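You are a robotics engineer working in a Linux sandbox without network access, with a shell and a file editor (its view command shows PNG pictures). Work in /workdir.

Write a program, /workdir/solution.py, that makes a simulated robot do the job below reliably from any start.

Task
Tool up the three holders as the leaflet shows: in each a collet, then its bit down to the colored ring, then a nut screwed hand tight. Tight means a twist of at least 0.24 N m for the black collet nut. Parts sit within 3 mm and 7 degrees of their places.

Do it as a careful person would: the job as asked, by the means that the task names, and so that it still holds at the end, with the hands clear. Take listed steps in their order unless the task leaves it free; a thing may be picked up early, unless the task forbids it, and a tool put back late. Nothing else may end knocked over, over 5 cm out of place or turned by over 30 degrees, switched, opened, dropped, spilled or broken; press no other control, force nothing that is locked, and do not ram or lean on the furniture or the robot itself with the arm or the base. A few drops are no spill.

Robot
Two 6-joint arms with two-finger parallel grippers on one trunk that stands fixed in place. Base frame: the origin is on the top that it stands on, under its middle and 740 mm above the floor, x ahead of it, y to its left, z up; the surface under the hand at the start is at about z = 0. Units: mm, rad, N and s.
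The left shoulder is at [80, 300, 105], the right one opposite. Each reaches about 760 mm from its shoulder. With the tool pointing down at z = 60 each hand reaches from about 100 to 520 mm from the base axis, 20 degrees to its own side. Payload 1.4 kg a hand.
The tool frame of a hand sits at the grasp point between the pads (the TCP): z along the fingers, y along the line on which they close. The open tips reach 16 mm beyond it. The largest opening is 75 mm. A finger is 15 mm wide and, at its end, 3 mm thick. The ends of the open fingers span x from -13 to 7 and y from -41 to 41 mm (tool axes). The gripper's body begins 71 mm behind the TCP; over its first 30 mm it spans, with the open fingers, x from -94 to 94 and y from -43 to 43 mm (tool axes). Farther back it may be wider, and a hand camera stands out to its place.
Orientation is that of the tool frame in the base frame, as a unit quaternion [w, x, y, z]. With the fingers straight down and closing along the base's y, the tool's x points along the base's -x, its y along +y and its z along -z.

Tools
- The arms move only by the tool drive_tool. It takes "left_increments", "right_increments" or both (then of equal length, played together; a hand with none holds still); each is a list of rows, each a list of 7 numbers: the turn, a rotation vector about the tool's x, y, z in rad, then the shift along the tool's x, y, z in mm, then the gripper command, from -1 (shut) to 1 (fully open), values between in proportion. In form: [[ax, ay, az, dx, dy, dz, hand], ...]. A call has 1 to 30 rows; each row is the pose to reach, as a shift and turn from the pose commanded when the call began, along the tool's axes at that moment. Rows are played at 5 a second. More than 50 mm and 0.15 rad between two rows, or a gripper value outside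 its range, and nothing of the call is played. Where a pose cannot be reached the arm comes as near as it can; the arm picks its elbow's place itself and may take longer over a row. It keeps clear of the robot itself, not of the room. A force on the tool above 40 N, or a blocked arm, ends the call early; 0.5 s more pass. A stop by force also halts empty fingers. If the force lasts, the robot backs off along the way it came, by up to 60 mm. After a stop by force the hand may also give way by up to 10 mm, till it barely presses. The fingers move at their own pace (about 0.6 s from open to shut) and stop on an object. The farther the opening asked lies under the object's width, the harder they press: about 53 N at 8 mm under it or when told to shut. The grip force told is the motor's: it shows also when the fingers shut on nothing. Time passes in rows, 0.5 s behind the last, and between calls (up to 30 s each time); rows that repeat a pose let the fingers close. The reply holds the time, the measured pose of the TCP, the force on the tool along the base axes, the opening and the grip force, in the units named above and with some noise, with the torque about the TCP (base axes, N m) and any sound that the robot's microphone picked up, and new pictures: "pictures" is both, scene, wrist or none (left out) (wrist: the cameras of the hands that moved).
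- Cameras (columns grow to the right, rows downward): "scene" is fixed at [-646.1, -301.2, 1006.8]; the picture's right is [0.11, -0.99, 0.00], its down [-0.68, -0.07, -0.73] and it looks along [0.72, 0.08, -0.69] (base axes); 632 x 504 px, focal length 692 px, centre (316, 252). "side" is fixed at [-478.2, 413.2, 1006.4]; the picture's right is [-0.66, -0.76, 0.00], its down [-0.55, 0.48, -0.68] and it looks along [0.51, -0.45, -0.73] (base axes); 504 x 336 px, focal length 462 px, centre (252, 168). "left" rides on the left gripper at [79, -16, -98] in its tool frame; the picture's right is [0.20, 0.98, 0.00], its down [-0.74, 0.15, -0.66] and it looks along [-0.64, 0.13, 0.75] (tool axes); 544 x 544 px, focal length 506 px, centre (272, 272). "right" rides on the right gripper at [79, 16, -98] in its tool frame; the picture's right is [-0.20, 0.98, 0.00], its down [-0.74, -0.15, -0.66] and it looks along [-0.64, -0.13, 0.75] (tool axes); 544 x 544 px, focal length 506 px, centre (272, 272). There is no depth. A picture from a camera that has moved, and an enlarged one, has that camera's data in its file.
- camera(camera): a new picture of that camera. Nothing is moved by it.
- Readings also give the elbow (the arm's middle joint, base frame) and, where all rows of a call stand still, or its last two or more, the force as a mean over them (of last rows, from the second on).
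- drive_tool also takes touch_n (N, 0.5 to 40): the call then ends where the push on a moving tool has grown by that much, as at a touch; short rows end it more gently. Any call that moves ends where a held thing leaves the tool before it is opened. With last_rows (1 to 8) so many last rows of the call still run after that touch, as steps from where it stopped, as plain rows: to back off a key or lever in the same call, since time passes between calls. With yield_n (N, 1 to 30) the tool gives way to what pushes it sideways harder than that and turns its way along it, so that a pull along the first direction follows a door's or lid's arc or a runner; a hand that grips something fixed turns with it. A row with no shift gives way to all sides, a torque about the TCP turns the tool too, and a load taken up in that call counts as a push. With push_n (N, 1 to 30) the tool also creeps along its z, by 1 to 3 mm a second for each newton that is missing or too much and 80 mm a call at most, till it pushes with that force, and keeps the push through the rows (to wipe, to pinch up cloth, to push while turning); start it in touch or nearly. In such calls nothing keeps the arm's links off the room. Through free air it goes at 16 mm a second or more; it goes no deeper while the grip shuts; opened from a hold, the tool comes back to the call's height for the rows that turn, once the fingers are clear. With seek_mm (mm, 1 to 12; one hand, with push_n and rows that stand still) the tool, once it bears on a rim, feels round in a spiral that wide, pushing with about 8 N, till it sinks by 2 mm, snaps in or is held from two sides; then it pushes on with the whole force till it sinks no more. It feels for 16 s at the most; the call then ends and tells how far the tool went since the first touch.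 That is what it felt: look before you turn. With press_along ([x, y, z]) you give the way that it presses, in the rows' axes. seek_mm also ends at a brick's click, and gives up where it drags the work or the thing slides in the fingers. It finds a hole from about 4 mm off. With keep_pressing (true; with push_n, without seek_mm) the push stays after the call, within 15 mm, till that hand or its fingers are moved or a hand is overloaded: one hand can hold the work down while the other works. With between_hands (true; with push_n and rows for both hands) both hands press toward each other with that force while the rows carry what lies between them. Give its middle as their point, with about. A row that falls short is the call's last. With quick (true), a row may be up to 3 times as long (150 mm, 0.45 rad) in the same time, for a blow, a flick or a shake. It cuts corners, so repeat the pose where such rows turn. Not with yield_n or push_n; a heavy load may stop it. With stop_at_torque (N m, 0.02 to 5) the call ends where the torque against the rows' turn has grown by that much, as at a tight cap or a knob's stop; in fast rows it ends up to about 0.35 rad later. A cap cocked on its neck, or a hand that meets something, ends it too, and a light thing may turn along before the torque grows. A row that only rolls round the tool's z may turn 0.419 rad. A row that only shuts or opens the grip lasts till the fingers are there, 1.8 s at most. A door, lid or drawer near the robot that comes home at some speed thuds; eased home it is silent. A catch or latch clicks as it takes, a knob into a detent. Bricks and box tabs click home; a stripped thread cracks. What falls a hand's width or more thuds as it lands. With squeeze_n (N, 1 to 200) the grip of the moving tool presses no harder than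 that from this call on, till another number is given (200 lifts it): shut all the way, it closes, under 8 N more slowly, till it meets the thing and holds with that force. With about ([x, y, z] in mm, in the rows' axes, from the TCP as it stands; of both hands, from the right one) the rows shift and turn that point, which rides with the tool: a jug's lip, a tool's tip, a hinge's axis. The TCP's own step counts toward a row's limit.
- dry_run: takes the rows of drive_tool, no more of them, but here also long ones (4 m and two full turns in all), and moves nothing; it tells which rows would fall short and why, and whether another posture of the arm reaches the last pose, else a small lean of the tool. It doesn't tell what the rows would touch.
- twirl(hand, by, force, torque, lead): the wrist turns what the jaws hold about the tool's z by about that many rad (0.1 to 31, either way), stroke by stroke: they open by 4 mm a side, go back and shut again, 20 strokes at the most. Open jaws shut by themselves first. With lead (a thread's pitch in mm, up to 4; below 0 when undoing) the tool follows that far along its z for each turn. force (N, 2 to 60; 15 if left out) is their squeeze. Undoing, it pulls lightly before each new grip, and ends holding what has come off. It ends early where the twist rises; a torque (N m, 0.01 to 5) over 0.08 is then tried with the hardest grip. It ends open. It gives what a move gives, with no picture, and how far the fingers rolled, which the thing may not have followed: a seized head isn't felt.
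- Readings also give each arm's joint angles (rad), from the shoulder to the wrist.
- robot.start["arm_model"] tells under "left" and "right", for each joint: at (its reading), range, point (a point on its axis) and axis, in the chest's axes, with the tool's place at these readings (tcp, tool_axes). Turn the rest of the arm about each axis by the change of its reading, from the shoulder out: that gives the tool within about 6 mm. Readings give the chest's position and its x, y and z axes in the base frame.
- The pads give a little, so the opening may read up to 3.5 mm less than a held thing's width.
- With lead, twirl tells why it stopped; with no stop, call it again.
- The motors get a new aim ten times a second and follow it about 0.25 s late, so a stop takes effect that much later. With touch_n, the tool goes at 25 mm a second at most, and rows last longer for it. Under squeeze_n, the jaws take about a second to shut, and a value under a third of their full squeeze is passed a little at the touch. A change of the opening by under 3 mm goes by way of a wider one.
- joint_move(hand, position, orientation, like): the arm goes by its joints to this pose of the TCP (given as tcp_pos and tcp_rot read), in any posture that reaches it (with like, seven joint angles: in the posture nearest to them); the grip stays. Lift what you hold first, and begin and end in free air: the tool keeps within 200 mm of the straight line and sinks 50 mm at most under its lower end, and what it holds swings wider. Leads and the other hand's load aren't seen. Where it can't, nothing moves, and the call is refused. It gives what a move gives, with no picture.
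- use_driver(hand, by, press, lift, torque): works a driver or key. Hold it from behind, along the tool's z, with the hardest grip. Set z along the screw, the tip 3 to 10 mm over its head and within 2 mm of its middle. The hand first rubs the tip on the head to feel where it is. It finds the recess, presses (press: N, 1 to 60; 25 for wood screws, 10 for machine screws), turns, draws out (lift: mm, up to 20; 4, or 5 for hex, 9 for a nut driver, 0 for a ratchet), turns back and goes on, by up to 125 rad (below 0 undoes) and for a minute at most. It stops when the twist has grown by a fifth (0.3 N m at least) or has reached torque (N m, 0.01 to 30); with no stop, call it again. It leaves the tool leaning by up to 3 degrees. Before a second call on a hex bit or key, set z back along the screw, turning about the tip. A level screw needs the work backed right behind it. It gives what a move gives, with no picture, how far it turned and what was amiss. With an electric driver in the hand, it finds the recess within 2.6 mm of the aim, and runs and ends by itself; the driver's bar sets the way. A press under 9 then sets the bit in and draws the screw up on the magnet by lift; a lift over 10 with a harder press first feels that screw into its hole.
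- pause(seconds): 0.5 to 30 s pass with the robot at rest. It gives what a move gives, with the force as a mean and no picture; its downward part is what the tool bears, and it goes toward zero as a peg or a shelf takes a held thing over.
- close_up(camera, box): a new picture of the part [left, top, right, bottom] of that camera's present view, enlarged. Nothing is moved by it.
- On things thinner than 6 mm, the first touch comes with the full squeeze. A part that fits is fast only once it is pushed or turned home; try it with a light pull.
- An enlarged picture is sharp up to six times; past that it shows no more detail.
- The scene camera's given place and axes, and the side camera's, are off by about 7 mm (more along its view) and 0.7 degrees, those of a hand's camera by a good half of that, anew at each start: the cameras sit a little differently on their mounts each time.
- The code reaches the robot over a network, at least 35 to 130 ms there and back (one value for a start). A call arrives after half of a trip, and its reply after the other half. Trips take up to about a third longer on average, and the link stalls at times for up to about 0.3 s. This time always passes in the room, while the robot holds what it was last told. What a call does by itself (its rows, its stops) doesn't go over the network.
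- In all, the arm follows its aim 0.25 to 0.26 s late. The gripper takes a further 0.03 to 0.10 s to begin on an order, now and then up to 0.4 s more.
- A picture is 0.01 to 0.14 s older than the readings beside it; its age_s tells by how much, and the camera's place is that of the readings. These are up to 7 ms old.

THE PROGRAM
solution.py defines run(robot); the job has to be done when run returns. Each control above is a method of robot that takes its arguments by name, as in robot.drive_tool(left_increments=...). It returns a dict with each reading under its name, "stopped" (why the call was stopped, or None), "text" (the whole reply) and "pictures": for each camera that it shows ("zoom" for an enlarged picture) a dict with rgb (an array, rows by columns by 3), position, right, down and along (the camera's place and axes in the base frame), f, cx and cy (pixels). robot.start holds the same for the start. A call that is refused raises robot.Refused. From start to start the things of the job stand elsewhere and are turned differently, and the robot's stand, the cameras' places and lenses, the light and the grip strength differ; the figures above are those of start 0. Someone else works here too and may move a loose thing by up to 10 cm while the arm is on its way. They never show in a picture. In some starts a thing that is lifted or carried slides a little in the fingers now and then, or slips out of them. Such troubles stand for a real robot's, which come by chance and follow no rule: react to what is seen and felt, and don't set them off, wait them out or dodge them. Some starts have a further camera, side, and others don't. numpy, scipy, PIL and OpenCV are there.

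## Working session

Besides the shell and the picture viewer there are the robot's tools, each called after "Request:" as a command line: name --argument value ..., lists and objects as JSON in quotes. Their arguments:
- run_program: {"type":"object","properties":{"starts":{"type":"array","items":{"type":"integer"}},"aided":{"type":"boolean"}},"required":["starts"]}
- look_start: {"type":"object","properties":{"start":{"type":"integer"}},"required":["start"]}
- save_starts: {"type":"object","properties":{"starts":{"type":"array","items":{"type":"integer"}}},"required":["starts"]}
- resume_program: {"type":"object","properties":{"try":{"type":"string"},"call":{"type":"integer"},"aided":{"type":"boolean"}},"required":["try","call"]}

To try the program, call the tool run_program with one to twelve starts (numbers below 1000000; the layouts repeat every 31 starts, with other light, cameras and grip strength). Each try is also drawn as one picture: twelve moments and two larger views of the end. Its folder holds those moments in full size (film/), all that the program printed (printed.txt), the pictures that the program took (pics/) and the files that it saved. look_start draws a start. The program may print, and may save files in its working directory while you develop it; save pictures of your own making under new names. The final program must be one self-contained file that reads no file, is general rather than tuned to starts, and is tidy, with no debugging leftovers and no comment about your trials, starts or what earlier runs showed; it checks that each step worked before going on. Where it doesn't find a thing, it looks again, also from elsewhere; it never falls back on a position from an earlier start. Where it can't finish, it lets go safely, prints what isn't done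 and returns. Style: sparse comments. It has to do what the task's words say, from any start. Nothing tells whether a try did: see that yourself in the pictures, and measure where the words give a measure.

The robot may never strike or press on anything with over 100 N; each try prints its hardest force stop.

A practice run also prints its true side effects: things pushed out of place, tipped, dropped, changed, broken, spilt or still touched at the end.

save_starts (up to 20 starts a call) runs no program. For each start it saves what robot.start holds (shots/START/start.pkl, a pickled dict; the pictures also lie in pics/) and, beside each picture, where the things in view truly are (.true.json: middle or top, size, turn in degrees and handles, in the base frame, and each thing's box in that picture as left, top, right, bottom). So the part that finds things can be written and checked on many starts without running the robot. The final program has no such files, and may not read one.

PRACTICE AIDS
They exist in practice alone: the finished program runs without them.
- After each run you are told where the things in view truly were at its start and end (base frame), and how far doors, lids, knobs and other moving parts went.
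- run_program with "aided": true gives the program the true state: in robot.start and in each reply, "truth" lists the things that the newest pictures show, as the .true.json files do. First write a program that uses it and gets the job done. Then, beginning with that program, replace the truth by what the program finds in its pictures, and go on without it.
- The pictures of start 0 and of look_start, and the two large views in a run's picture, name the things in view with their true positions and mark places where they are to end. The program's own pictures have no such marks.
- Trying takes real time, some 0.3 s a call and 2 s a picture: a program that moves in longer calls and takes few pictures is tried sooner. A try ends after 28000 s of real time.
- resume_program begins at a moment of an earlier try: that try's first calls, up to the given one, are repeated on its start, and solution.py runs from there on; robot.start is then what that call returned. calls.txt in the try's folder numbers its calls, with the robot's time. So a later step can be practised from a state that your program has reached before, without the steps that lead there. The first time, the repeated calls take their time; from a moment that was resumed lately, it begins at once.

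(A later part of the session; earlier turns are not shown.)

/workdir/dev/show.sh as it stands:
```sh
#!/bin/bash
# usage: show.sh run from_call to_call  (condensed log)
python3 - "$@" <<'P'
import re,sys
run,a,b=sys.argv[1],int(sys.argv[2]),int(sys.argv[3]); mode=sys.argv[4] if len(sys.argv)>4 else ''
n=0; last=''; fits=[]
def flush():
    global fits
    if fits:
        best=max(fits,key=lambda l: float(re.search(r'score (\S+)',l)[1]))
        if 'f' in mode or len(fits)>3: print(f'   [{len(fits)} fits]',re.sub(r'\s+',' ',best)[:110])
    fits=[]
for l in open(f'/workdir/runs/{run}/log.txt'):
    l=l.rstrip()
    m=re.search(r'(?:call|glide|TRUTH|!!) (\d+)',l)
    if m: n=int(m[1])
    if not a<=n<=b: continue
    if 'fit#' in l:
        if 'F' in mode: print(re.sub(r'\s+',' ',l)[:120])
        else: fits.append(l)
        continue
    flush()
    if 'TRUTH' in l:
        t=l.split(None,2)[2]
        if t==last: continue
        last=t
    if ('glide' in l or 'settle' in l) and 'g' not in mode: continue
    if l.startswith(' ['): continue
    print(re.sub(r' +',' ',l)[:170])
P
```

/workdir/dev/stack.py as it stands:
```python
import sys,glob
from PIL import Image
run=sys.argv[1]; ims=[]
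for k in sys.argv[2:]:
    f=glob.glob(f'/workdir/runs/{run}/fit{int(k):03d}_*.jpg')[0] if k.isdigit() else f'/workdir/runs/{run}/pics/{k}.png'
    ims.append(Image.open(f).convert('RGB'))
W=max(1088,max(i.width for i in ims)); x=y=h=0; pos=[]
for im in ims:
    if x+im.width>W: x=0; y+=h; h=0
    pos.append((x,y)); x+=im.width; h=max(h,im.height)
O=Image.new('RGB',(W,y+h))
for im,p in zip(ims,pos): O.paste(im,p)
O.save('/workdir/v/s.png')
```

View /workdir/runs/036_start98/pics/000_scene.png

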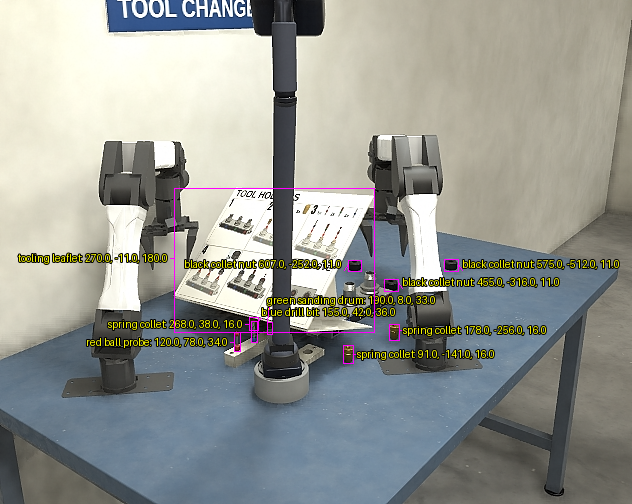

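View /workdir/runs/036_start98/pics/000_side.png

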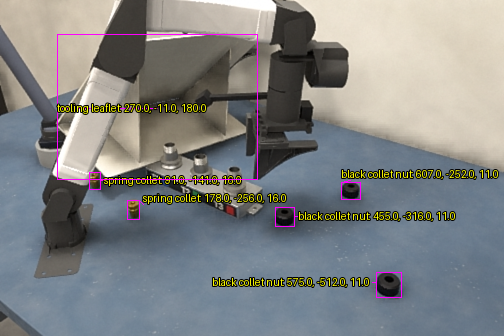

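View /workdir/runs/036_start98/pics/000_left.png

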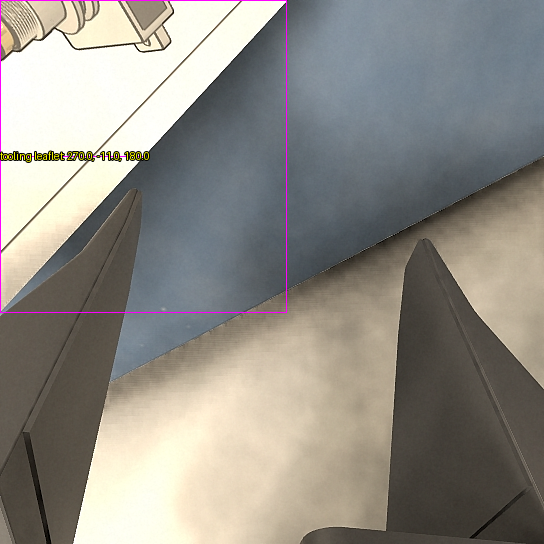

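Request:
run_program --starts '[62,63,65,68,69,70,71,72,73,74,75,76]'

```text
start 62: the program ran to its end; ended at 1093 s after 485 calls; force stops 0; side effects: none; picture: runs/037_start62/film.png
truly, at the start (base frame, mm): spring collet middle [81.0, -35.0, 16.0], turned -91.0 degrees; spring collet middle [37.0, -162.0, 16.0], turned 28.0 degrees; spring collet middle [243.0, -11.0, 16.0], turned 99.0 degrees; blue drill bit middle [85.0, 113.0, 36.0], turned -45.0 degrees; green sanding drum middle [120.0, 78.0, 33.0], turned -45.0 degrees; red ball probe middle [49.0, 148.0, 34.0], turned -45.0 degrees; black collet nut middle [532.0, -375.0, 11.0], turned -38.0 degrees; black collet nut middle [408.0, -356.0, 11.0], turned -9.0 degrees; black collet nut middle [153.0, -234.0, 11.0], turned -19.0 degrees; tooling leaflet middle [400.0, 85.0, 133.0], turned -29.0 degrees
truly, at the end (base frame, mm): spring collet middle [241.0, -113.0, 72.0], turned 162.0 degrees; spring collet middle [300.0, -174.0, 72.0], turned 67.0 degrees; spring collet middle [181.0, -53.0, 72.0], turned 99.0 degrees; blue drill bit middle [181.0, -53.0, 98.0], turned -96.0 degrees; green sanding drum middle [240.0, -114.0, 95.0], turned -144.0 degrees; red ball probe middle [300.0, -174.0, 96.0], turned -171.0 degrees; black collet nut middle [240.0, -113.0, 81.0], turned 47.0 degrees; black collet nut middle [180.0, -53.0, 81.0], turned 40.0 degrees; black collet nut middle [301.0, -173.0, 81.0], turned -55.0 degrees; tooling leaflet middle [400.0, 85.0, 133.0], turned -29.0 degrees
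TROUBLE advance the nut is not where it was
TROUBLE advance the arm fell short
TROUBLE advance the arm fell short
TROUBLE advance the nut has slipped
calls 485 time 1092.5

start 63: the program ran to its end; ended at 862 s after 382 calls; force stops 0; side effects: none; picture: runs/037_start63/film.png
truly, at the start (base frame, mm): spring collet middle [130.0, -86.0, 16.0], turned -122.0 degrees; spring collet middle [414.0, -106.0, 16.0], turned 51.0 degrees; spring collet middle [380.0, 10.0, 16.0], turned 4.0 degrees; blue drill bit middle [262.0, 7.0, 36.0], turned -45.0 degrees; green sanding drum middle [297.0, -28.0, 33.0], turned -45.0 degrees; red ball probe middle [226.0, 42.0, 34.0], turned -45.0 degrees; black collet nut middle [622.0, -486.0, 11.0], turned -136.0 degrees; black collet nut middle [422.0, -361.0, 11.0], turned -4.0 degrees; black collet nut middle [482.0, -562.0, 11.0], turned -95.0 degrees; tooling leaflet middle [629.0, -22.0, 133.0], turned -42.0 degrees
truly, at the end (base frame, mm): spring collet middle [357.0, -159.0, 73.0], turned -170.0 degrees; spring collet middle [417.0, -219.0, 72.0], turned 38.0 degrees; spring collet middle [477.0, -279.0, 73.0], turned -43.0 degrees; blue drill bit middle [357.0, -159.0, 98.0], turned -129.0 degrees; green sanding drum middle [417.0, -219.0, 95.0], turned 13.0 degrees; red ball probe middle [477.0, -279.0, 96.0], turned 180.0 degrees; black collet nut middle [477.0, -279.0, 81.0], turned -132.0 degrees; black collet nut middle [357.0, -159.0, 81.0], turned 12.0 degrees; black collet nut middle [417.0, -219.0, 81.0], turned -69.0 degrees
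calls 382 time 861.7

start 65: the program ran to its end; ended at 887 s after 389 calls; force stops 0; side effects: none; picture: runs/037_start65/film.png
truly, at the start (base frame, mm): spring collet middle [198.0, -218.0, 16.0], turned -85.0 degrees; spring collet middle [395.0, -46.0, 16.0], turned 49.0 degrees; spring collet middle [339.0, 61.0, 16.0], turned -11.0 degrees; blue drill bit middle [226.0, 42.0, 36.0], turned -45.0 degrees; green sanding drum middle [262.0, 7.0, 33.0], turned -45.0 degrees; red ball probe middle [191.0, 78.0, 34.0], turned -45.0 degrees; black collet nut middle [274.0, -210.0, 11.0], turned 169.0 degrees; black collet nut middle [512.0, -142.0, 11.0], turned -82.0 degrees; black collet nut middle [607.0, -213.0, 11.0], turned -22.0 degrees; tooling leaflet middle [650.0, -29.0, 133.0], turned -51.0 degrees
truly, at the end (base frame, mm): spring collet middle [381.0, -184.0, 73.0], turned -61.0 degrees; spring collet middle [442.0, -244.0, 73.0], turned -59.0 degrees; blue drill bit middle [322.0, -124.0, 98.0], turned -120.0 degrees; green sanding drum middle [381.0, -184.0, 95.0], turned 24.0 degrees; red ball probe middle [441.0, -244.0, 96.0], turned -168.0 degrees; black collet nut middle [382.0, -184.0, 81.0], turned 110.0 degrees; black collet nut middle [322.0, -124.0, 81.0], turned -65.0 degrees; black collet nut middle [442.0, -244.0, 81.0], turned -28.0 degrees
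TROUBLE advance the collet is not where it was
calls 389 time 887.1

start 68: the program ran to its end; ended at 897 s after 409 calls; force stops 0; side effects: none; picture: runs/037_start68/film.png
truly, at the start (base frame, mm): spring collet middle [71.0, 36.0, 16.0], turned -104.0 degrees; spring collet middle [300.0, -124.0, 16.0], turned 161.0 degrees; spring collet middle [370.0, -31.0, 16.0], turned 28.0 degrees; blue drill bit middle [226.0, 113.0, 36.0], turned -45.0 degrees; green sanding drum middle [262.0, 78.0, 33.0], turned -45.0 degrees; red ball probe middle [191.0, 148.0, 34.0], turned -45.0 degrees; black collet nut middle [538.0, -288.0, 11.0], turned -111.0 degrees; black collet nut middle [293.0, -233.0, 11.0], turned -89.0 degrees; black collet nut middle [543.0, -479.0, 11.0], turned -63.0 degrees; tooling leaflet middle [479.0, 169.0, 133.0], turned -58.0 degrees
truly, at the end (base frame, mm): spring collet middle [382.0, -113.0, 72.0], turned 4.0 degrees; spring collet middle [321.0, -53.0, 72.0], turned 159.0 degrees; spring collet middle [442.0, -173.0, 72.0], turned 4.0 degrees; blue drill bit middle [321.0, -53.0, 98.0], turned -107.0 degrees; green sanding drum middle [381.0, -113.0, 95.0], turned -144.0 degrees; red ball probe middle [441.0, -174.0, 96.0], turned -156.0 degrees; black collet nut middle [382.0, -113.0, 81.0], turned -92.0 degrees; black collet nut middle [322.0, -53.0, 81.0], turned -80.0 degrees; black collet nut middle [442.0, -173.0, 81.0], turned -38.0 degrees; tooling leaflet middle [479.0, 169.0, 133.0], turned -58.0 degrees
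calls 409 time 896.7

start 69: the program ran to its end; ended at 881 s after 433 calls; force stops 0; side effects: none; picture: runs/037_start69/film.png
truly, at the start (base frame, mm): spring collet middle [113.0, -1.0, 16.0], turned 121.0 degrees; spring collet middle [591.0, -173.0, 16.0], turned -151.0 degrees; spring collet middle [410.0, 30.0, 16.0], turned -45.0 degrees; blue drill bit middle [297.0, 42.0, 36.0], turned -45.0 degrees; green sanding drum middle [332.0, 7.0, 33.0], turned -45.0 degrees; red ball probe middle [262.0, 78.0, 34.0], turned -45.0 degrees; black collet nut middle [375.0, -240.0, 11.0], turned -65.0 degrees; black collet nut middle [622.0, -409.0, 11.0], turned 57.0 degrees; black collet nut middle [465.0, -379.0, 11.0], turned 32.0 degrees; tooling leaflet middle [586.0, 93.0, 133.0], turned -48.0 degrees
truly, at the end (base frame, mm): spring collet middle [392.0, -124.0, 73.0], turned 72.0 degrees; spring collet middle [512.0, -244.0, 72.0], turned -140.0 degrees; spring collet middle [453.0, -184.0, 72.0], turned -69.0 degrees; blue drill bit middle [392.0, -124.0, 98.0], turned -60.0 degrees; green sanding drum middle [452.0, -184.0, 95.0], turned 0.0 degrees; red ball probe middle [512.0, -245.0, 96.0], turned -179.0 degrees; black collet nut middle [453.0, -184.0, 81.0], turned -99.0 degrees; black collet nut middle [513.0, -244.0, 81.0], turned 46.0 degrees; black collet nut middle [392.0, -124.0, 81.0], turned 49.0 degrees
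calls 433 time 880.8

start 70: the program ran to its end; ended at 964 s after 422 calls; force stops 0; side effects: none; picture: runs/037_start70/film.png
truly, at the start (base frame, mm): spring collet middle [325.0, 123.0, 16.0], turned 78.0 degrees; spring collet middle [563.0, -103.0, 16.0], turned -84.0 degrees; spring collet middle [269.0, 215.0, 16.0], turned -154.0 degrees; blue drill bit middle [297.0, 42.0, 36.0], turned -45.0 degrees; green sanding drum middle [332.0, 7.0, 33.0], turned -45.0 degrees; red ball probe middle [262.0, 78.0, 34.0], turned -45.0 degrees; black collet nut middle [324.0, -221.0, 11.0], turned 44.0 degrees; black collet nut middle [762.0, -541.0, 11.0], turned 108.0 degrees; black collet nut middle [634.0, -260.0, 11.0], turned -31.0 degrees; tooling leaflet middle [626.0, 52.0, 133.0], turned -51.0 degrees
truly, at the end (base frame, mm): spring collet middle [392.0, -124.0, 72.0], turned 43.0 degrees; spring collet middle [453.0, -184.0, 72.0], turned -96.0 degrees; spring collet middle [512.0, -244.0, 72.0], turned 147.0 degrees; blue drill bit middle [392.0, -124.0, 98.0], turned -60.0 degrees; green sanding drum middle [452.0, -184.0, 95.0], turned 12.0 degrees; red ball probe middle [512.0, -244.0, 96.0], turned 180.0 degrees; black collet nut middle [392.0, -124.0, 81.0], turned 34.0 degrees; black collet nut middle [513.0, -244.0, 81.0], turned 156.0 degrees; black collet nut middle [453.0, -184.0, 81.0], turned -63.0 degrees
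calls 422 time 963.5

start 71: the program ran to its end; ended at 891 s after 408 calls; force stops 0; side effects: none; picture: runs/037_start71/film.png
truly, at the start (base frame, mm): spring collet middle [130.0, 139.0, 16.0], turned 136.0 degrees; spring collet middle [310.0, -163.0, 16.0], turned 83.0 degrees; spring collet middle [226.0, -180.0, 16.0], turned 67.0 degrees; blue drill bit middle [262.0, 78.0, 36.0], turned -45.0 degrees; green sanding drum middle [297.0, 42.0, 33.0], turned -45.0 degrees; red ball probe middle [226.0, 113.0, 34.0], turned -45.0 degrees; black collet nut middle [280.0, -257.0, 11.0], turned 36.0 degrees; black collet nut middle [624.0, -270.0, 11.0], turned -11.0 degrees; black collet nut middle [594.0, -180.0, 11.0], turned 0.0 degrees; tooling leaflet middle [544.0, 124.0, 133.0], turned -39.0 degrees
truly, at the end (base frame, mm): spring collet middle [418.0, -149.0, 72.0], turned 75.0 degrees; spring collet middle [477.0, -208.0, 72.0], turned 72.0 degrees; spring collet middle [357.0, -89.0, 72.0], turned 65.0 degrees; blue drill bit middle [357.0, -89.0, 98.0], turned -120.0 degrees; green sanding drum middle [417.0, -149.0, 95.0], turned -155.0 degrees; red ball probe middle [477.0, -209.0, 96.0], turned -168.0 degrees; black collet nut middle [357.0, -88.0, 81.0], turned 34.0 degrees; black collet nut middle [417.0, -148.0, 81.0], turned -20.0 degrees; black collet nut middle [477.0, -209.0, 81.0], turned 14.0 degrees
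calls 408 time 890.7

start 72: the program ran to its end; ended at 842 s after 365 calls; force stops 0; side effects: none; picture: runs/037_start72/film.png
truly, at the start (base frame, mm): spring collet middle [55.0, 72.0, 16.0], turned 63.0 degrees; spring collet middle [251.0, -170.0, 16.0], turned 48.0 degrees; spring collet middle [303.0, 66.0, 16.0], turned 115.0 degrees; blue drill bit middle [191.0, 78.0, 36.0], turned -45.0 degrees; green sanding drum middle [226.0, 42.0, 33.0], turned -45.0 degrees; red ball probe middle [156.0, 113.0, 34.0], turned -45.0 degrees; black collet nut middle [522.0, -236.0, 11.0], turned -163.0 degrees; black collet nut middle [373.0, -380.0, 11.0], turned 59.0 degrees; black collet nut middle [439.0, -325.0, 11.0], turned -7.0 degrees; tooling leaflet middle [612.0, -20.0, 133.0], turned -37.0 degrees
truly, at the end (base frame, mm): spring collet middle [406.0, -208.0, 72.0], turned -32.0 degrees; spring collet middle [286.0, -89.0, 72.0], turned 103.0 degrees; blue drill bit middle [287.0, -89.0, 98.0], turned -108.0 degrees; green sanding drum middle [346.0, -148.0, 95.0], turned 23.0 degrees; red ball probe middle [406.0, -208.0, 96.0], turned -168.0 degrees; black collet nut middle [407.0, -209.0, 81.0], turned 161.0 degrees; black collet nut middle [286.0, -88.0, 81.0], turned 99.0 degrees; black collet nut middle [346.0, -148.0, 81.0], turned -6.0 degrees
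calls 365 time 842.0

start 73: the program ran to its end; ended at 860 s after 375 calls; force stops 0; side effects: none; picture: runs/037_start73/film.png
truly, at the start (base frame, mm): spring collet middle [179.0, 134.0, 16.0], turned 173.0 degrees; spring collet middle [229.0, -92.0, 16.0], turned 83.0 degrees; spring collet middle [298.0, 39.0, 16.0], turned 174.0 degrees; blue drill bit middle [226.0, 42.0, 36.0], turned -45.0 degrees; green sanding drum middle [262.0, 7.0, 33.0], turned -45.0 degrees; red ball probe middle [191.0, 78.0, 34.0], turned -45.0 degrees; black collet nut middle [337.0, -339.0, 11.0], turned 24.0 degrees; black collet nut middle [624.0, -365.0, 11.0], turned 52.0 degrees; black collet nut middle [567.0, -225.0, 11.0], turned 99.0 degrees; tooling leaflet middle [634.0, -44.0, 133.0], turned -37.0 degrees
truly, at the end (base frame, mm): spring collet middle [442.0, -244.0, 73.0], turned -36.0 degrees; spring collet middle [321.0, -124.0, 72.0], turned 147.0 degrees; blue drill bit middle [321.0, -123.0, 98.0], turned -120.0 degrees; green sanding drum middle [381.0, -184.0, 95.0], turned 23.0 degrees; red ball probe middle [442.0, -244.0, 96.0], turned -170.0 degrees; black collet nut middle [322.0, -124.0, 81.0], turned 49.0 degrees; black collet nut middle [442.0, -244.0, 81.0], turned 25.0 degrees; black collet nut middle [382.0, -184.0, 81.0], turned 107.0 degrees
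calls 375 time 859.7

start 74: the program ran to its end; ended at 1236 s after 585 calls; force stops 0; side effects: none; picture: runs/037_start74/film.png
truly, at the start (base frame, mm): spring collet middle [64.0, 69.0, 16.0], turned -9.0 degrees; spring collet middle [283.0, 260.0, 16.0], turned 152.0 degrees; spring collet middle [252.0, 141.0, 16.0], turned 175.0 degrees; blue drill bit middle [230.0, 90.0, 36.0], turned 0.0 degrees; green sanding drum middle [280.0, 90.0, 33.0], turned 0.0 degrees; red ball probe middle [180.0, 90.0, 34.0], turned 0.0 degrees; black collet nut middle [398.0, -80.0, 11.0], turned 9.0 degrees; black collet nut middle [557.0, -75.0, 11.0], turned -88.0 degrees; black collet nut middle [758.0, -110.0, 11.0], turned -53.0 degrees; tooling leaflet middle [554.0, 256.0, 133.0], turned 18.0 degrees
truly, at the end (base frame, mm): spring collet middle [500.0, 40.0, 72.0], turned 77.0 degrees; spring collet middle [585.0, 40.0, 73.0], turned 160.0 degrees; spring collet middle [415.0, 40.0, 73.0], turned 139.0 degrees; blue drill bit middle [414.0, 40.0, 98.0], turned -37.0 degrees; green sanding drum middle [500.0, 40.0, 95.0], turned 35.0 degrees; red ball probe middle [585.0, 40.0, 96.0], turned 35.0 degrees; black collet nut middle [415.0, 40.0, 81.0], turned -36.0 degrees; black collet nut middle [98.0, -238.0, 17.0], turned 172.0 degrees; black collet nut middle [500.0, 40.0, 81.0], turned 2.0 degrees; tooling leaflet middle [554.0, 256.0, 133.0], turned 18.0 degrees
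TROUBLE advance the collet lies otherwise than it seemed to
TROUBLE advance the nut has slipped
TROUBLE advance the nut is out of reach
TROUBLE advance the nut is out of reach
TROUBLE advance the nut is out of reach
TROUBLE advance the nut is out of reach
TROUBLE advance the nut is out of reach
TROUBLE advance the nut is out of reach
TROUBLE advance the nut is out of reach
TROUBLE advance the nut is out of reach
TROUBLE advance the nut is out of reach
TROUBLE advance the nut is out of reach
TROUBLE advance the nut is out of reach
TROUBLE advance the nut is out of reach
TROUBLE advance the nut is out of reach
TROUBLE advance the nut is out of reach
TROUBLE advance the nut is out of reach
TROUBLE advance the nut is out of reach
TROUBLE advance the nut is out of reach
TROUBLE advance the nut is out of reach
TROUBLE advance the nut is out of reach
TROUBLE advance the nut is out of reach
TROUBLE advance the nut is out of reach
TROUBLE advance the nut is out of reach
TROUBLE advance the nut is out of reach
TROUBLE advance the nut is out of reach
Not done: holder 3 lacks its nut, the tightening of its nut (the nut is out of reach)
calls 585 time 1235.7

start 75: the program ran to its end; ended at 830 s after 352 calls; force stops 0; side effects: none; picture: runs/037_start75/film.png
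truly, at the start (base frame, mm): spring collet middle [349.0, 44.0, 16.0], turned -178.0 degrees; spring collet middle [262.0, -202.0, 16.0], turned -180.0 degrees; spring collet middle [228.0, -227.0, 16.0], turned 145.0 degrees; blue drill bit middle [191.0, 78.0, 36.0], turned -45.0 degrees; green sanding drum middle [226.0, 42.0, 33.0], turned -45.0 degrees; red ball probe middle [156.0, 113.0, 34.0], turned -45.0 degrees; black collet nut middle [422.0, -14.0, 11.0], turned 56.0 degrees; black collet nut middle [387.0, -395.0, 11.0], turned -115.0 degrees; black collet nut middle [553.0, -491.0, 11.0], turned 10.0 degrees; tooling leaflet middle [525.0, 94.0, 133.0], turned -43.0 degrees
truly, at the end (base frame, mm): spring collet middle [346.0, -149.0, 72.0], turned 158.0 degrees; spring collet middle [286.0, -89.0, 73.0], turned -168.0 degrees; spring collet middle [406.0, -209.0, 73.0], turned 146.0 degrees; blue drill bit middle [286.0, -89.0, 98.0], turned -119.0 degrees; green sanding drum middle [346.0, -149.0, 95.0], turned 24.0 degrees; red ball probe middle [406.0, -209.0, 96.0], turned -167.0 degrees; black collet nut middle [346.0, -148.0, 81.0], turned -16.0 degrees; black collet nut middle [286.0, -88.0, 81.0], turned -76.0 degrees; black collet nut middle [407.0, -209.0, 81.0], turned 25.0 degrees
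TROUBLE advance the nut is not where it was
calls 352 time 830.2

start 76: the program ran to its end; ended at 978 s after 412 calls; force stops 0; side effects: none; picture: runs/037_start76/film.png
truly, at the start (base frame, mm): spring collet middle [164.0, -58.0, 16.0], turned 4.0 degrees; spring collet middle [267.0, -234.0, 16.0], turned 65.0 degrees; spring collet middle [355.0, 65.0, 16.0], turned -47.0 degrees; blue drill bit middle [226.0, 113.0, 36.0], turned -45.0 degrees; green sanding drum middle [262.0, 78.0, 33.0], turned -45.0 degrees; red ball probe middle [191.0, 148.0, 34.0], turned -45.0 degrees; black collet nut middle [384.0, -338.0, 11.0], turned -65.0 degrees; black collet nut middle [634.0, -284.0, 11.0], turned 78.0 degrees; black collet nut middle [647.0, -194.0, 11.0], turned 118.0 degrees; tooling leaflet middle [526.0, 138.0, 133.0], turned -56.0 degrees
truly, at the end (base frame, mm): spring collet middle [382.0, -113.0, 73.0], turned -68.0 degrees; spring collet middle [442.0, -173.0, 72.0], turned 65.0 degrees; spring collet middle [321.0, -53.0, 72.0], turned -48.0 degrees; blue drill bit middle [321.0, -53.0, 98.0], turned -108.0 degrees; green sanding drum middle [382.0, -113.0, 95.0], turned -155.0 degrees; red ball probe middle [442.0, -173.0, 96.0], turned -168.0 degrees; black collet nut middle [322.0, -53.0, 81.0], turned -26.0 degrees; black collet nut middle [382.0, -113.0, 81.0], turned 80.0 degrees; black collet nut middle [442.0, -173.0, 81.0], turned 96.0 degrees; tooling leaflet middle [526.0, 138.0, 133.0], turned -56.0 degrees
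TROUBLE advance the collet is out of reach
TROUBLE advance the collet is out of reach
TROUBLE advance the collet is out of reach
TROUBLE advance the collet is out of reach
TROUBLE advance the collet is out of reach
TROUBLE advance the collet is not where it was
calls 412 time 977.9
```

```bash
cd /workdir; dev/show.sh 037_start76 0 110 | grep -v "lower\|fits\]" | head -60; echo; grep -n "has slipped" -B22 -A16 runs/037_start74/log.txt | grep -v "fit#" | cut -c1-170
```

```text
> look_at call 11 t 0
ORDER ['blue', 'green', 'red'] [('green bit', array([261.89, 78.95, 30.5 ])), ('blue bit', array([226.39, 114.16, 30.5 ])), ('red bit', array([190.9 , 149.38, 30.5 ])), (
PLAN collet -85 0.0413330740693373 0.019842102600408928 [355.35 65.96 15.5 ] [0. 0. 1.] right [16. 48. 48.] None
> pick call 13 t 12
 > park call 13 t 12
> insert call 25 t 36
 in hand [-0.08 -0.06 13.68] axis [-0.28 -0.01 -0.96]
 in hand [ 0.06 -0.03 13.57] axis [-0.28 -0.01 -0.96]
> release call 33 t 48
> survey call 35 t 51
 height collet 57.58749947210764
PLAN collet 0 inf inf [ 267.99 -232.83 15.5 ] [0. 0. 1.] right [ 0. -180. -60.] None
> look_at call 36 t 51
PLAN collet 0 inf inf [ 267.97 -232.89 15.5 ] [0. 0. 1.] right [ 0. -180. 120.] None
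TROUBLE advance the collet is out of reach
> recover call 37 t 61
PLAN collet 0 inf inf [ 267.97 -232.89 15.5 ] [0. 0. 1.] right [ 0. -180. -60.] None
> look_at call 38 t 69
PLAN collet 0 inf inf [ 268.06 -232.94 15.5 ] [0. 0. 1.] right [ 0. -180. -60.] None
TROUBLE advance the collet is out of reach
> recover call 39 t 74
PLAN collet 0 inf inf [ 268.06 -232.94 15.5 ] [0. 0. 1.] right [ 0. -180. -84.] None
> look_at call 40 t 82
PLAN collet 0 inf inf [ 268.16 -232.97 15.5 ] [0. 0. 1.] right [ 0. -180. -72.] None
TROUBLE advance the collet is out of reach
> recover call 41 t 92
PLAN collet 0 inf inf [ 268.16 -232.97 15.5 ] [0. 0. 1.] right [ 0. -180. -60.] None
> look_at call 42 t 100
PLAN collet 0 inf inf [ 268.28 -232.93 15.5 ] [0. 0. 1.] right [ 0. -180. -60.] None
TROUBLE advance the collet is out of reach
> recover call 43 t 108
PLAN collet 0 inf inf [ 268.28 -232.93 15.5 ] [0. 0. 1.] right [ 0. -180. -84.] None
> look_at call 44 t 116
PLAN collet 0 inf inf [ 268.27 -232.9 15.5 ] [0. 0. 1.] right [ 0. -180. -60.] None
TROUBLE advance the collet is out of reach
> recover call 45 t 122
PLAN collet 0 9.184708519301317 7.606067790379846 [ 268.27 -232.9 15.5 ] [0. 0. 1.] right [-25. 108. 132.] None
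> pick call 46 t 130
TROUBLE advance the collet is not where it was
> recover call 48 t 146
> look_at call 49 t 148
PLAN collet 0 0.20486558384300319 0.06643285056557055 [163.54 -56.57 15.5 ] [0. 0. 1.] right [ 16. 60. -12.] None
> pick call 53 t 151
> insert call 61 t 171
 in hand [ 1.27 -0.1 13.79] axis [-0.28 -0. -0.96]
 in hand [ 1.34 -0.12 13.76] axis [-0.28 -0. -0.96]
> release call 70 t 186
> survey call 72 t 189
 height collet 57.623054139144514
PLAN collet 85 0.0022863057342962395 0.000953327159648174 [ 268.41 -233.26 15.5 ] [0. 0. 1.] right [ 8. 12. 12.] None
> pick call 73 t 189
> insert call 80 t 204
 in hand [ 0.52 -0.07 13.47] axis [-0.14 0.01 -0.99]
 in hand [ 0.51 -0.09 13.52] axis [-0.14 0.01 -0.99]
> release call 90 t 220
> survey call 92 t 223
 height collet 57.704051894349334
PLAN blue bit -85 0.1498966101973965 0.12833674613303256 [225.13 114.19 30.5 ] [0. 0. 1.] right [ 16. -24. 48.] None
> pick call 93 t 223
> insert call 103 t 243

251-      settle False 10 [ 0.34  0.51 -0.02] -> [-0.67 -0.62 -4.1 ]
252-      lower (np.float64(2.9005751242396514), 0.018) [577.56  35.46 116.53] F [-0.2  0.2 -0.9]
253-      glide 248 [577.65  35.45 102.55] err [ 0.05 -1.07  3.89] F [6.4 4.8 5.3] gap 10.2
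254-> release call 248 t 405
255-      glide 250 [562.34  24.12 147.41] err [0.18 0.96 5.07] F [4.5 3.  2.9] gap 26.2
256-> survey call 250 t 408
259-   height red bit 89.28258799300112
260-PLAN nut -85 0.3231248478592841 0.16117822268992943 [560.2 -89.9  10.5] [0. 0. 1.] right [31. 24. 48.] None
261-> pick call 251 t 408
263-      glide 253 [544.61 -83.18  48.02] err [-2.68  0.73 -1.66] F [-1.1 -0.2  0.3] gap 62.2
265-      glide 254 [553.21 -78.88  33.11] err [-1.28  0.3  -2.96] F [-1.8 -0.8 -0.9] gap 62.2
266-      settle True 0 [-1.33  0.27 -2.99] -> [-1.33  0.27 -2.99]
267-      lower (np.float64(8.238044223789668),) [550.72 -78.07  24.42] F [-8.4 -3.4 -2.2]
268-      settle False 6 [-0.84  1.65  3.54] -> [-0.64 -0.77 -2.32]
269-      glide 264 [534.52 -87.3   88.37] err [-1.32  0.51  2.54] F [3.7 1.8 1.1] gap 34.0
270-> insert call 264 t 430
271-  !! 265 drive_tool stopped in row 10 (right hand): the held thing left the tool; the commanded pose is now the measured one
272:TROUBLE advance the nut has slipped
273-> recover call 265 t 432
```

View /workdir/runs/037_start74/film.png

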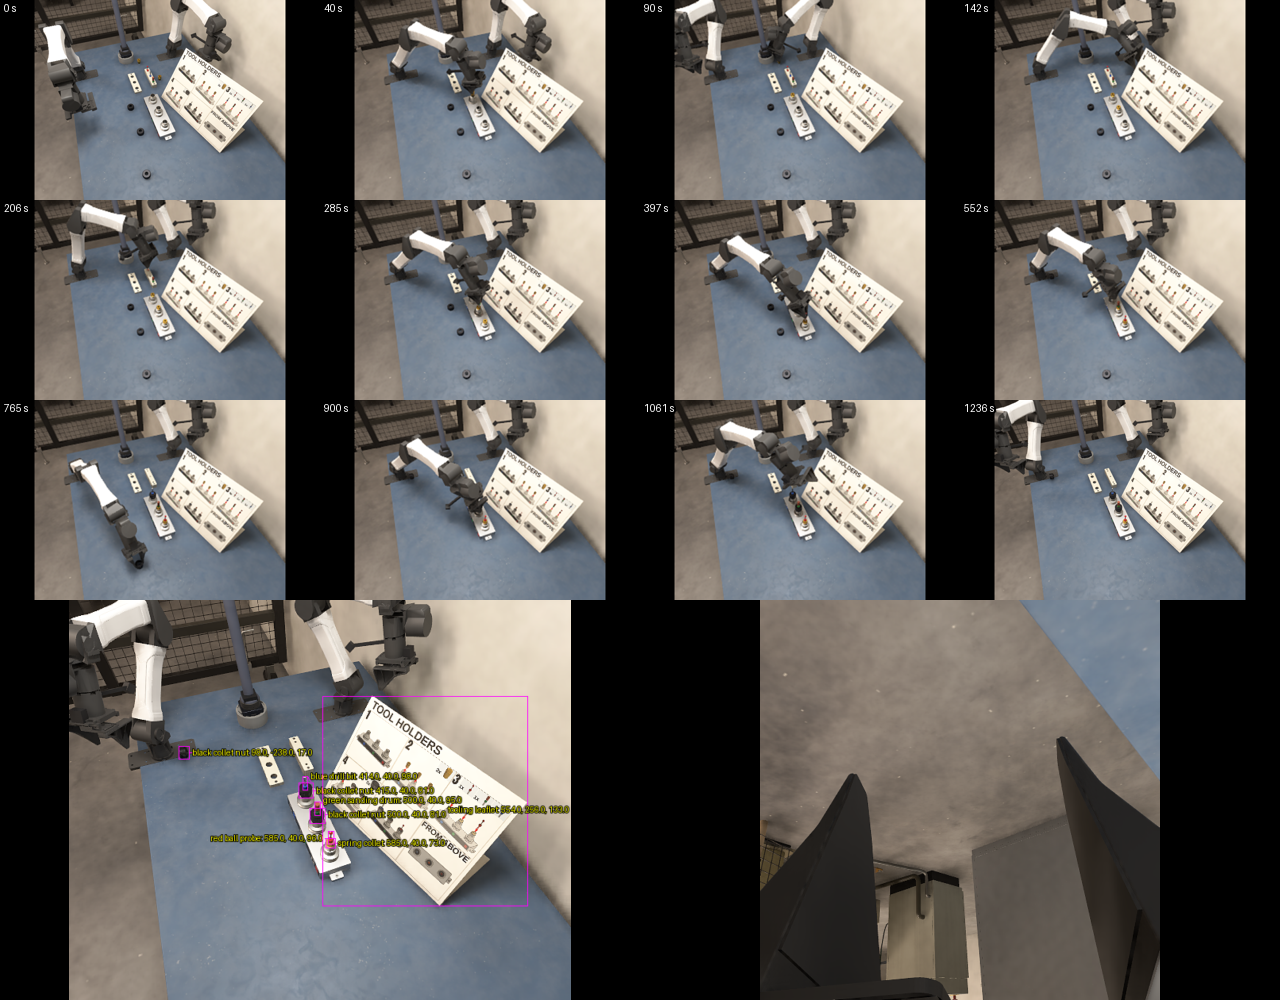

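```bash
cd /workdir && grep -m1 -A1 ORDER runs/037_start76/log.txt | sed 's/array//g'; dev/show.sh 037_start76 0 13 F | head -40; dev/show.sh 037_start76 46 53 F
```

```text
ORDER ['blue', 'green', 'red'] [('green bit', ([261.89,  78.95,  30.5 ])), ('blue bit', ([226.39, 114.16,  30.5 ])), ('red bit', ([190.9 , 149.38,  30.5 ])), ('collet', ([ 268.38, -232.87,   15.5 ])), ('collet', ([355.35,  65.96,  15.5 ])), ('nut', ([ 648.98, -191.93,   10.5 ])), ('nut', ([ 385.65, -336.58,   10.5 ])), ('collet', ([ 270.89, -233.54,   15.5 ])), ('nut', ([ 640.  , -282.38,   10.5 ]))]
PLAN collet -85 0.0413330740693373 0.019842102600408928 [355.35  65.96  15.5 ] [0. 0. 1.] right [16. 48. 48.] None
 fit#0 call 0 nb=1 score 0.83 n 339 moved [ 1.59 -2.24 -4.78] [-0.12 0.16 0.17] |u| 0.9
 fit#1 call 0 nb=1 score 0.80 n 342 moved [-25.93 23.02 -25.71] [-0.3 0.38 -0.63] |u| 6.2
 fit#2 call 0 nb=1 score 0.70 n 351 moved [ 35.21 -29.41 12.81] [1.62 0.05 0.54] |u| 7.0
 fit#3 call 0 nb=1 score 0.36 n 411 moved [-10.36 -10.8 -2.52] [-1.99 -0.31 1.75] |u| 3.2
 fit#4 call 1 nb=4 score 0.79 n 1264 moved [ 0.88 -1.87 8.21] [0.42 1.34 1.25] |u| 1.5
 fit#5 call 2 nb=3 score 0.93 n 157 moved [-2.46 0.6 2.14] [ 0.28 -0.8 -0.52] |u| 0.7
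 fit#6 call 3 nb=1 score 0.86 n 235 moved [-0.14 3.54 -0.37] [-0.03 0.1 -0.1 ] |u| 0.9
 fit#7 call 4 nb=1 score 0.88 n 233 moved [ 0.89 3.32 -0.47] [ 0.12 0.08 -0.09] |u| 0.9
 fit#8 call 5 nb=1 score 0.43 n 182 moved [ 5.47 8.31 -1.17] [ 0.18 -0.07 0.07] |u| 2.5
 fit#9 call 6 nb=1 score 0.93 n 80 moved [ 4.28 -8.68 0.25] [ 0.6 -0.03 0.04] |u| 2.5
 fit#10 call 7 nb=1 score 0.97 n 168 moved [ 0.88 -0.79 2.7 ] [-0.14 0.02 -0.03] |u| 0.8
 fit#11 call 8 nb=1 score 0.20 n 129 moved [ 0.28 5.32 -0.38] [ 0.09 0.04 -0.04] |u| 1.3
 fit#12 call 9 nb=1 score 0.34 n 102 moved [ 7.53 -4.44 -0.47] [ 0.06 0.09 -0.1 ] |u| 2.2
 fit#13 call 10 nb=1 score 0.86 n 180 moved [-0. 3.28 0.12] [ 0.08 -0.04 0.04] |u| 0.8
 fit#14 call 11 nb=1 score 0.90 n 166 moved [ 0.09 -1.32 0.49] [-0.22 0.02 -0.03] |u| 0.4
 fit#15 call 11 nb=1 score 0.87 n 178 moved [-10.56 -5.05 -0.56] [0.46 0.19 0.87] |u| 1.1
 fit#16 call 11 nb=1 score 0.91 n 164 moved [ 9.89 -12.1 -10.17] [ 0.03 0.56 -0.27] |u| 0.9
> look_at call 11 t 0
 fit#17 call 13 nb=4 score 0.87 n 1118 moved [ 2.84 2.39 -0.86] [-0.05 0.14 1.38] |u| 1.4
ORDER ['blue', 'green', 'red'] [('green bit', array([261.89, 78.95, 30.5 ])), ('blue bit', array([226.39, 114.16, 30.5 ])), ('red bit', array([190.9 , 149.38, 30.5 ])), (
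PLAN collet -85 0.0413330740693373 0.019842102600408928 [355.35 65.96 15.5 ] [0. 0. 1.] right [16. 48. 48.] None
> pick call 13 t 12
 > park call 13 t 12
> pick call 46 t 130
 fit#36 call 48 nb=1 score 0.27 n 69 moved [-3.67 -3. -1.88] [-0.03 0.06 0.02] |u| 1.3
 fit#37 call 48 nb=1 score 0.46 n 193 moved [-0.09 -1.47 0.25] [-0. -0.04 -0.04] |u| 0.9
 fit#38 call 48 nb=1 score 0.27 n 71 moved [-3.57 -2.86 -1.94] [-0.02 0.06 0.02] |u| 1.2
TROUBLE advance the collet is not where it was
> recover call 48 t 146
> look_at call 49 t 148
 fit#39 call 50 nb=5 score 0.89 n 838 moved [-1.97 0.17 -0.28] [0.06 0.03 0.23] |u| 1.7
 fit#40 call 50 nb=1 score 0.94 n 169 moved [-0.87 -0.45 0.9 ] [0.01 0.06 0.02] |u| 1.0
 fit#41 call 50 nb=1 score 0.87 n 238 moved [-0.14 1. 0.8 ] [ 0.06 -0.03 0.06] |u| 0.4
 fit#42 call 50 nb=1 score 0.21 n 143 moved [10.73 7.3 1.65] [ 0.09 -0.05 -0.05] |u| 3.3
 fit#43 call 51 nb=5 score 0.85 n 1351 moved [0.36 0.29 0.11] [ 0.25 -0.09 -0.05] |u| 0.8
 fit#44 call 51 nb=6 score 0.91 n 478 moved [-0.13 -0.31 0.3 ] [ 0.03 -0.06 -0.02] |u| 0.3
 fit#45 call 51 nb=1 score 0.83 n 382 moved [-0.12 0.89 -3.66] [ 0.12 0.3 -0.03] |u| 1.7
 fit#46 call 52 nb=1 score 0.81 n 97 moved [ 5.83 8.34 -1.14] [ 0.21 0.01 -0.01] |u| 2.6
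 fit#47 call 53 nb=5 score 0.82 n 1420 moved [-0.2 -1.04 1.46] [-0.03 -0.12 0.13] |u| 0.7
 fit#48 call 53 nb=1 score 0.70 n 299 moved [-0.11 -0.9 -7.6 ] [-0.05 0.3 -0.07] |u| 1.4
PLAN collet 0 0.20486558384300319 0.06643285056557055 [163.54 -56.57 15.5 ] [0. 0. 1.] right [ 16. 60. -12.] None
> pick call 53 t 151
```

```bash
cd /workdir && for s in 62 65 75 74; do echo == $s; grep -m1 ORDER runs/037_start$s/log.txt | sed 's/array//g; s/  */ /g' | cut -c150-; grep -B7 -A3 "TROUBLE" runs/037_start$s/log.txt | grep -v "lower\|settle" | sed 's/  */ /g' | cut -c1-190 | head -48; done
```

```text
== 62
])), ('collet', ([242.22, -10.36, 15.5 ])), ('collet', ([ 37.17, -161.84, 15.5 ])), ('collet', ([ 80.43, -35.19, 15.5 ])), ('nut', ([ 409.01, -353.88, 10.5 ])), ('nut', ([ 153.86, -233.56, 10.5 ])), ('nut', ([ 533.4, -373.6, 10.5]))]
 > survey call 237 t 490
 fit#98 call 238 nb=11 score 0.71 n 747 moved [-0.29 -0.58 -1.23] [ 0.34 -0. 0.17] |u| 1.5
 fit#99 call 238 nb=1 score 0.90 n 282 moved [ 0. 0.01 -0.03] [-0.05 -0.03 -0.03] |u| 0.1
 height nut 70.72943262691484
PLAN nut 0 0.02043486535155199 0.017913852614728956 [-121.32 -430.37 10.5 ] [0. 0. 1.] right [ 8. -120. 48.] None
> pick call 238 t 490
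 fit#100 call 240 nb=1 score 0.01 n 166 moved [ 5.26 10.3 10.79] [-0.13 0.37 -0.36] |u| 2.3
TROUBLE advance the nut is not where it was
> recover call 240 t 506
PLAN nut 0 0.27094414496117464 0.17655356857363116 [ 534.85 -375.77 10.5 ] [0. 0. 1.] right [ 16. -36. 72.] None
> pick call 241 t 507
--
 > survey call 335 t 720
 fit#113 call 336 nb=12 score 0.73 n 1352 moved [-0.81 -0.17 -0.55] [ 0.16 -0.18 0.07] |u| 1.1
 fit#114 call 336 nb=1 score 0.89 n 272 moved [-0.02 0.04 -0.16] [ 0.16 -0.05 -0.05] |u| 0.4
 height nut 70.83016336265115
PLAN nut 85 0.12079223140604249 0.11935572344035195 [ 155.51 -234.41 10.5 ] [0. 0. 1.] right [ 8. -12. 24.] None
> pick call 336 t 720
 !! 337 drive_tool ["right hand out of reach, approached as far as the arm can: row 29 (row 29: the arm would meet the robot's body; short by 7.0 mm and 0.052 rad)"]
TROUBLE advance the arm fell short
> recover call 337 t 729
 glide 340 [ 149.87 -231.9 114.92] err [0.76 0.08 0.45] F [-0.2 -0.5 -1.8] gap 74.9
 glide 341 [ 149.04 -231.67 135.31] err [0.3 0.99 1.43] F [-0.5 -0.4 0.4] gap 74.9
PLAN nut 85 1.7688538349323573 1.6831646312787107 [ 155.51 -234.41 10.5 ] [0. 0. 1.] right [ 8. -12. 72.] None
> pick call 341 t 734
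 !! 343 drive_tool ["right hand out of reach, approached as far as the arm can: row 2 (row 2: the arm would meet the robot's body; short by 3.0 mm and 0.017 rad)"]
TROUBLE advance the arm fell short
> recover call 343 t 738
 glide 346 [ 145.45 -234.31 111.74] err [0.39 0.7 0.58] F [-0.2 -0.5 -1. ] gap 65.0
 glide 347 [ 144.58 -233.23 132.27] err [-0.1 0.35 1.69] F [0.2 1.8 0.8] gap 65.0
--
 glide 352 [ 167.6 -232.9 36.29] err [-0.59 0.74 0.53] F [0.7 0.3 0.1] gap 61.9
 glide 357 [ 163.11 -237.81 91.53] err [ 3.33 -1.07 0.79] F [ 1.4 -0.5 -0.2] gap 34.3
> insert call 357 t 762
 !! 358 drive_tool stopped in row 18 (right hand): the held thing left the tool; the commanded pose is now the measured one
TROUBLE advance the nut has slipped
> recover call 358 t 766
 fit#118 call 363 nb=12 score 0.85 n 1095 moved [-0.03 0.45 0.37] [-0.04 0.02 0.09] |u| 0.6
> look_at call 363 t 771
== 65
 ('collet', ([396.91, -50.43, 15.5 ])), ('collet', ([ 199.49, -221.43, 15.5 ])), ('collet', ([342.21, 56.72, 15.5 ])), ('nut', ([ 608.06, -218.33, 10.5 ])), ('nut', ([ 513.66, -147.5 , 10.5 ])), ('nut', ([ 275.84, -213.95, 10.5 ]))]
PLAN collet 85 0.04072369798794828 0.020070776364951824 [341.48 56.82 15.5 ] [0. 0. 1.] right [16. 48. 12.] None
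> pick call 53 t 79
 > park call 53 t 79
 fit#37 call 56 nb=1 score 0.88 n 240 moved [0.57 0.37 0.15] [-0.04 0.02 0.04] |u| 0.4
 glide 57 [336.78 52.05 66.56] err [-2.52 -0.19 -2.37] F [-0.9 -0.9 0.3] gap 53.2
 fit#38 call 57 nb=1 score 0.03 n 227 moved [-2.97 0.05 0.02] [ 0.04 -0.01 0.03] |u| 2.2
 fit#39 call 57 nb=1 score 0.85 n 60 moved [-1.2 5.65 3.08] [-0.31 -0.03 -0.08] |u| 1.7
TROUBLE advance the collet is not where it was
> recover call 57 t 92
> look_at call 58 t 94
 fit#40 call 59 nb=6 score 0.96 n 323 moved [ 2.83 -0.17 -0.63] [-0.01 0.08 0.5 ] |u| 1.5
== 75
)), ('collet', ([347.53, 44.4 , 15.5 ])), ('collet', ([ 256.76, -201.18, 15.5 ])), ('collet', ([ 222.62, -225.84, 15.5 ])), ('nut', ([ 543.71, -493.06, 10.5 ])), ('nut', ([419.29, -14.62, 10.5 ])), ('nut', ([ 379.11, -395.5 , 10.5 ]))]
 > survey call 197 t 420
 fit#92 call 198 nb=11 score 0.76 n 984 moved [ 0.24 -0.26 -0.77] [0.32 0.06 0.14] |u| 1.2
 fit#93 call 198 nb=1 score 0.86 n 285 moved [ 0. 0.04 -0.09] [-0.02 -0.06 -0.05] |u| 0.2
 height nut 70.79006165133357
PLAN nut 0 0.047893272158962163 0.04706016869841511 [ 425.55 -115.84 10.5 ] [0. 0. 1.] right [ 8. 60. 24.] None
> pick call 198 t 420
 fit#94 call 199 nb=1 score 0.00 n 169 moved [-0.27 0.36 0.29] [-0. -0. -0.] |u| 0.2
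TROUBLE advance the nut is not where it was
> recover call 199 t 428
PLAN nut 0 0.14543335574709898 0.1040709816725382 [416.49 -11.77 10.5 ] [0. 0. 1.] right [16. 60. 12.] None
> pick call 200 t 429
== 74
), ('collet', ([62.16, 67.3 , 15.5 ])), ('collet', ([250.6 , 139.17, 15.5 ])), ('nut', ([395.59, -81.4 , 10.5 ])), ('collet', ([283.24, 245.1 , 15.5 ])), ('nut', ([ 761.18, -125.77, 10.5 ])), ('nut', ([560.2, -89.9, 10.5]))]
 fit#47 call 65 nb=6 score 0.73 n 1144 moved [ 0.94 -0.55 0.16] [-0.39 -0.1 -0.06] |u| 1.4
 fit#48 call 65 nb=1 score 0.86 n 378 moved [ 0.01 0.03 -0.12] [0.39 0.06 0.04] |u| 0.7
 height collet 57.57499516901156
PLAN collet 85 1.3643601797364062 0.8001570444986571 [283.24 245.1 15.5 ] [0. 0. 1.] right [51. 36. 36.] None
> pick call 65 t 114
 > park call 65 t 114
 fit#49 call 69 nb=1 score 0.93 n 157 moved [ -0.91 1.67 -11.47] [-0.6 0.08 0.57] |u| 3.1
TROUBLE advance the collet lies otherwise than it seemed to
> recover call 69 t 137
PLAN collet 85 1.6427265222920044 0.9970819276767482 [284.36 261.96 15.5 ] [0. 0. 1.] right [51. 36. 48.] None
> pick call 70 t 139
--
 glide 254 [553.21 -78.88 33.11] err [-1.28 0.3 -2.96] F [-1.8 -0.8 -0.9] gap 62.2
 glide 264 [534.52 -87.3 88.37] err [-1.32 0.51 2.54] F [3.7 1.8 1.1] gap 34.0
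> insert call 264 t 430
 !! 265 drive_tool stopped in row 10 (right hand): the held thing left the tool; the commanded pose is now the measured one
TROUBLE advance the nut has slipped
> recover call 265 t 432
 fit#111 call 270 nb=10 score 0.77 n 1193 moved [ 0.35 0.38 -0.76] [-0.02 -0.01 -0.01] |u| 0.8
 fit#112 call 270 nb=1 score 0.68 n 227 moved [-0.99 0.64 -1.81] [0.15 0.48 0.02] |u| 2.0
--
 fit#242 call 527 nb=12 score 0.60 n 1252 moved [ 0.05 -0.29 -1.29] [ 0.15 -0.07 0.19] |u| 1.4
 fit#243 call 527 nb=1 score 0.57 n 282 moved [ 0.01 0.08 -0.05] [-0.02 -0. -0.03] |u| 0.1
 height nut 70.7866051098936
PLAN nut 85 inf inf [663.07 126.56 17.5 ] [ 0.45 -0.89 0. ] right [ 0. 0. -180.] None
> look_at call 527 t 1002
 fit#244 call 528 nb=1 score 0.77 n 196 moved [-2.59 -0.17 -0.62] [ 0.16 -0.41 -0.23] |u| 2.3
PLAN nut 85 inf inf [662.64 126.53 17.5 ] [ 0.45 -0.89 0. ] right [ 0. 0. -180.] None
TROUBLE advance the nut is out of reach
> recover call 528 t 1008
PLAN nut 85 inf inf [662.64 126.53 17.5 ] [ 0.45 -0.89 0. ] right [ 0. 0. -180.] None
> look_at call 529 t 1012
 fit#245 call 530 nb=1 score 0.17 n 166 moved [-2.78 7.61 2.37] [ 2.94 -0.49 -1.72] |u| 3.5
PLAN nut 85 inf inf [662.64 126.53 17.5 ] [ 0.45 -0.89 0. ] right [ 0. 0. -180.] None
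TROUBLE advance the nut is out of reach
> recover call 530 t 1015
PLAN nut 85 inf inf [662.64 126.53 17.5 ] [ 0.45 -0.89 0. ] right [ 0. 0. -180.] None
> look_at call 531 t 1019
--
 fit#269 call 534 nb=1 score 0.24 n 121 moved [ 5.27 6.96 -2.25] [ 0.82 -0.53 0.66] |u| 2.3
 fit#270 call 534 nb=1 score 0.12 n 136 moved [-7.27 -0.45 2.29] [-3.68 3.65 -2.94] |u| 2.1
 fit#271 call 534 nb=1 score 0.18 n 139 moved [-2.39 4.4 3.65] [-10.04 0.82 -7.33] |u| 2.8
 fit#272 call 534 nb=1 score 0.23 n 147 moved [-9.72 0.02 4.68] [-1.81 -3.34 1.71] |u| 3.2
 fit#273 call 534 nb=1 score 0.19 n 147 moved [-6.66 1.08 3.05] [ 9.09 -9.07 12.64] |u| 3.2
 fit#274 call 534 nb=1 score 0.19 n 133 moved [-9.07 -6.81 3.14] [-7.12 4.27 -7.45] |u| 3.2
PLAN nut 85 inf inf [662.64 126.53 17.5 ] [ 0.45 -0.89 0. ] right [ 0. 0. -180.] None
TROUBLE advance the nut is out of reach
> recover call 534 t 1022
```

```bash
cd /workdir && dev/show.sh 037_start74 264 300 | head -30; ls runs/037_start74/fit244* ; python3 dev/stack.py 037_start74 244 245 2>&1 | tail -1
```

```text
> insert call 264 t 430
 !! 265 drive_tool stopped in row 10 (right hand): the held thing left the tool; the commanded pose is now the measured one
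TROUBLE advance the nut has slipped
> recover call 265 t 432
   [16 fits]  fit#111 call 270 nb=10 score 0.77 n 1193 moved [ 0.35 0.38 -0.76] [-0.02 -0.01 -0.01] |u| 0.8
PLAN nut -85 0.6356358364499488 0.3561187459396179 [396.93 -82.12 10.5 ] [0. 0. 1.] right [31. 72. 48.] None
> pick call 271 t 438
   [15 fits]  fit#127 call 274 nb=1 score 0.97 n 105 moved [-0.06 -0.9 -0.29] [0.32 0. 0.12] |u| 0.5
 lower (np.float64(9.87562335079835),) [395.2 -87.93 21.24] F [ 0.9 0.2 -0.5]
> insert call 282 t 460
 in hand [ 1.74 -0.43 13.67] axis [-0.52 0. -0.85]
 in hand [ 1.78 -0.41 13.58] axis [-0.52 -0. -0.85]
 lower (np.float64(5.87083396340941), 0.018) [410.26 33.9 125.83] F [0.1 0.3 0.2]
 lower (np.float64(6.506355215921047), 0.018) [410.3 33.73 100.76] F [ 1. 0.3 -0.6]
 lower (np.float64(4.940233776154798), 0.015) [410.77 33.23 98.26] F [-0.7 -2. 0.3]
 stroke (np.float64(0.45204931988110264), False) M [-0.07, 0.14, 0.11] F [-4.6 -7.4 -2. ]
runs/037_start74/fit244_528.jpg
```

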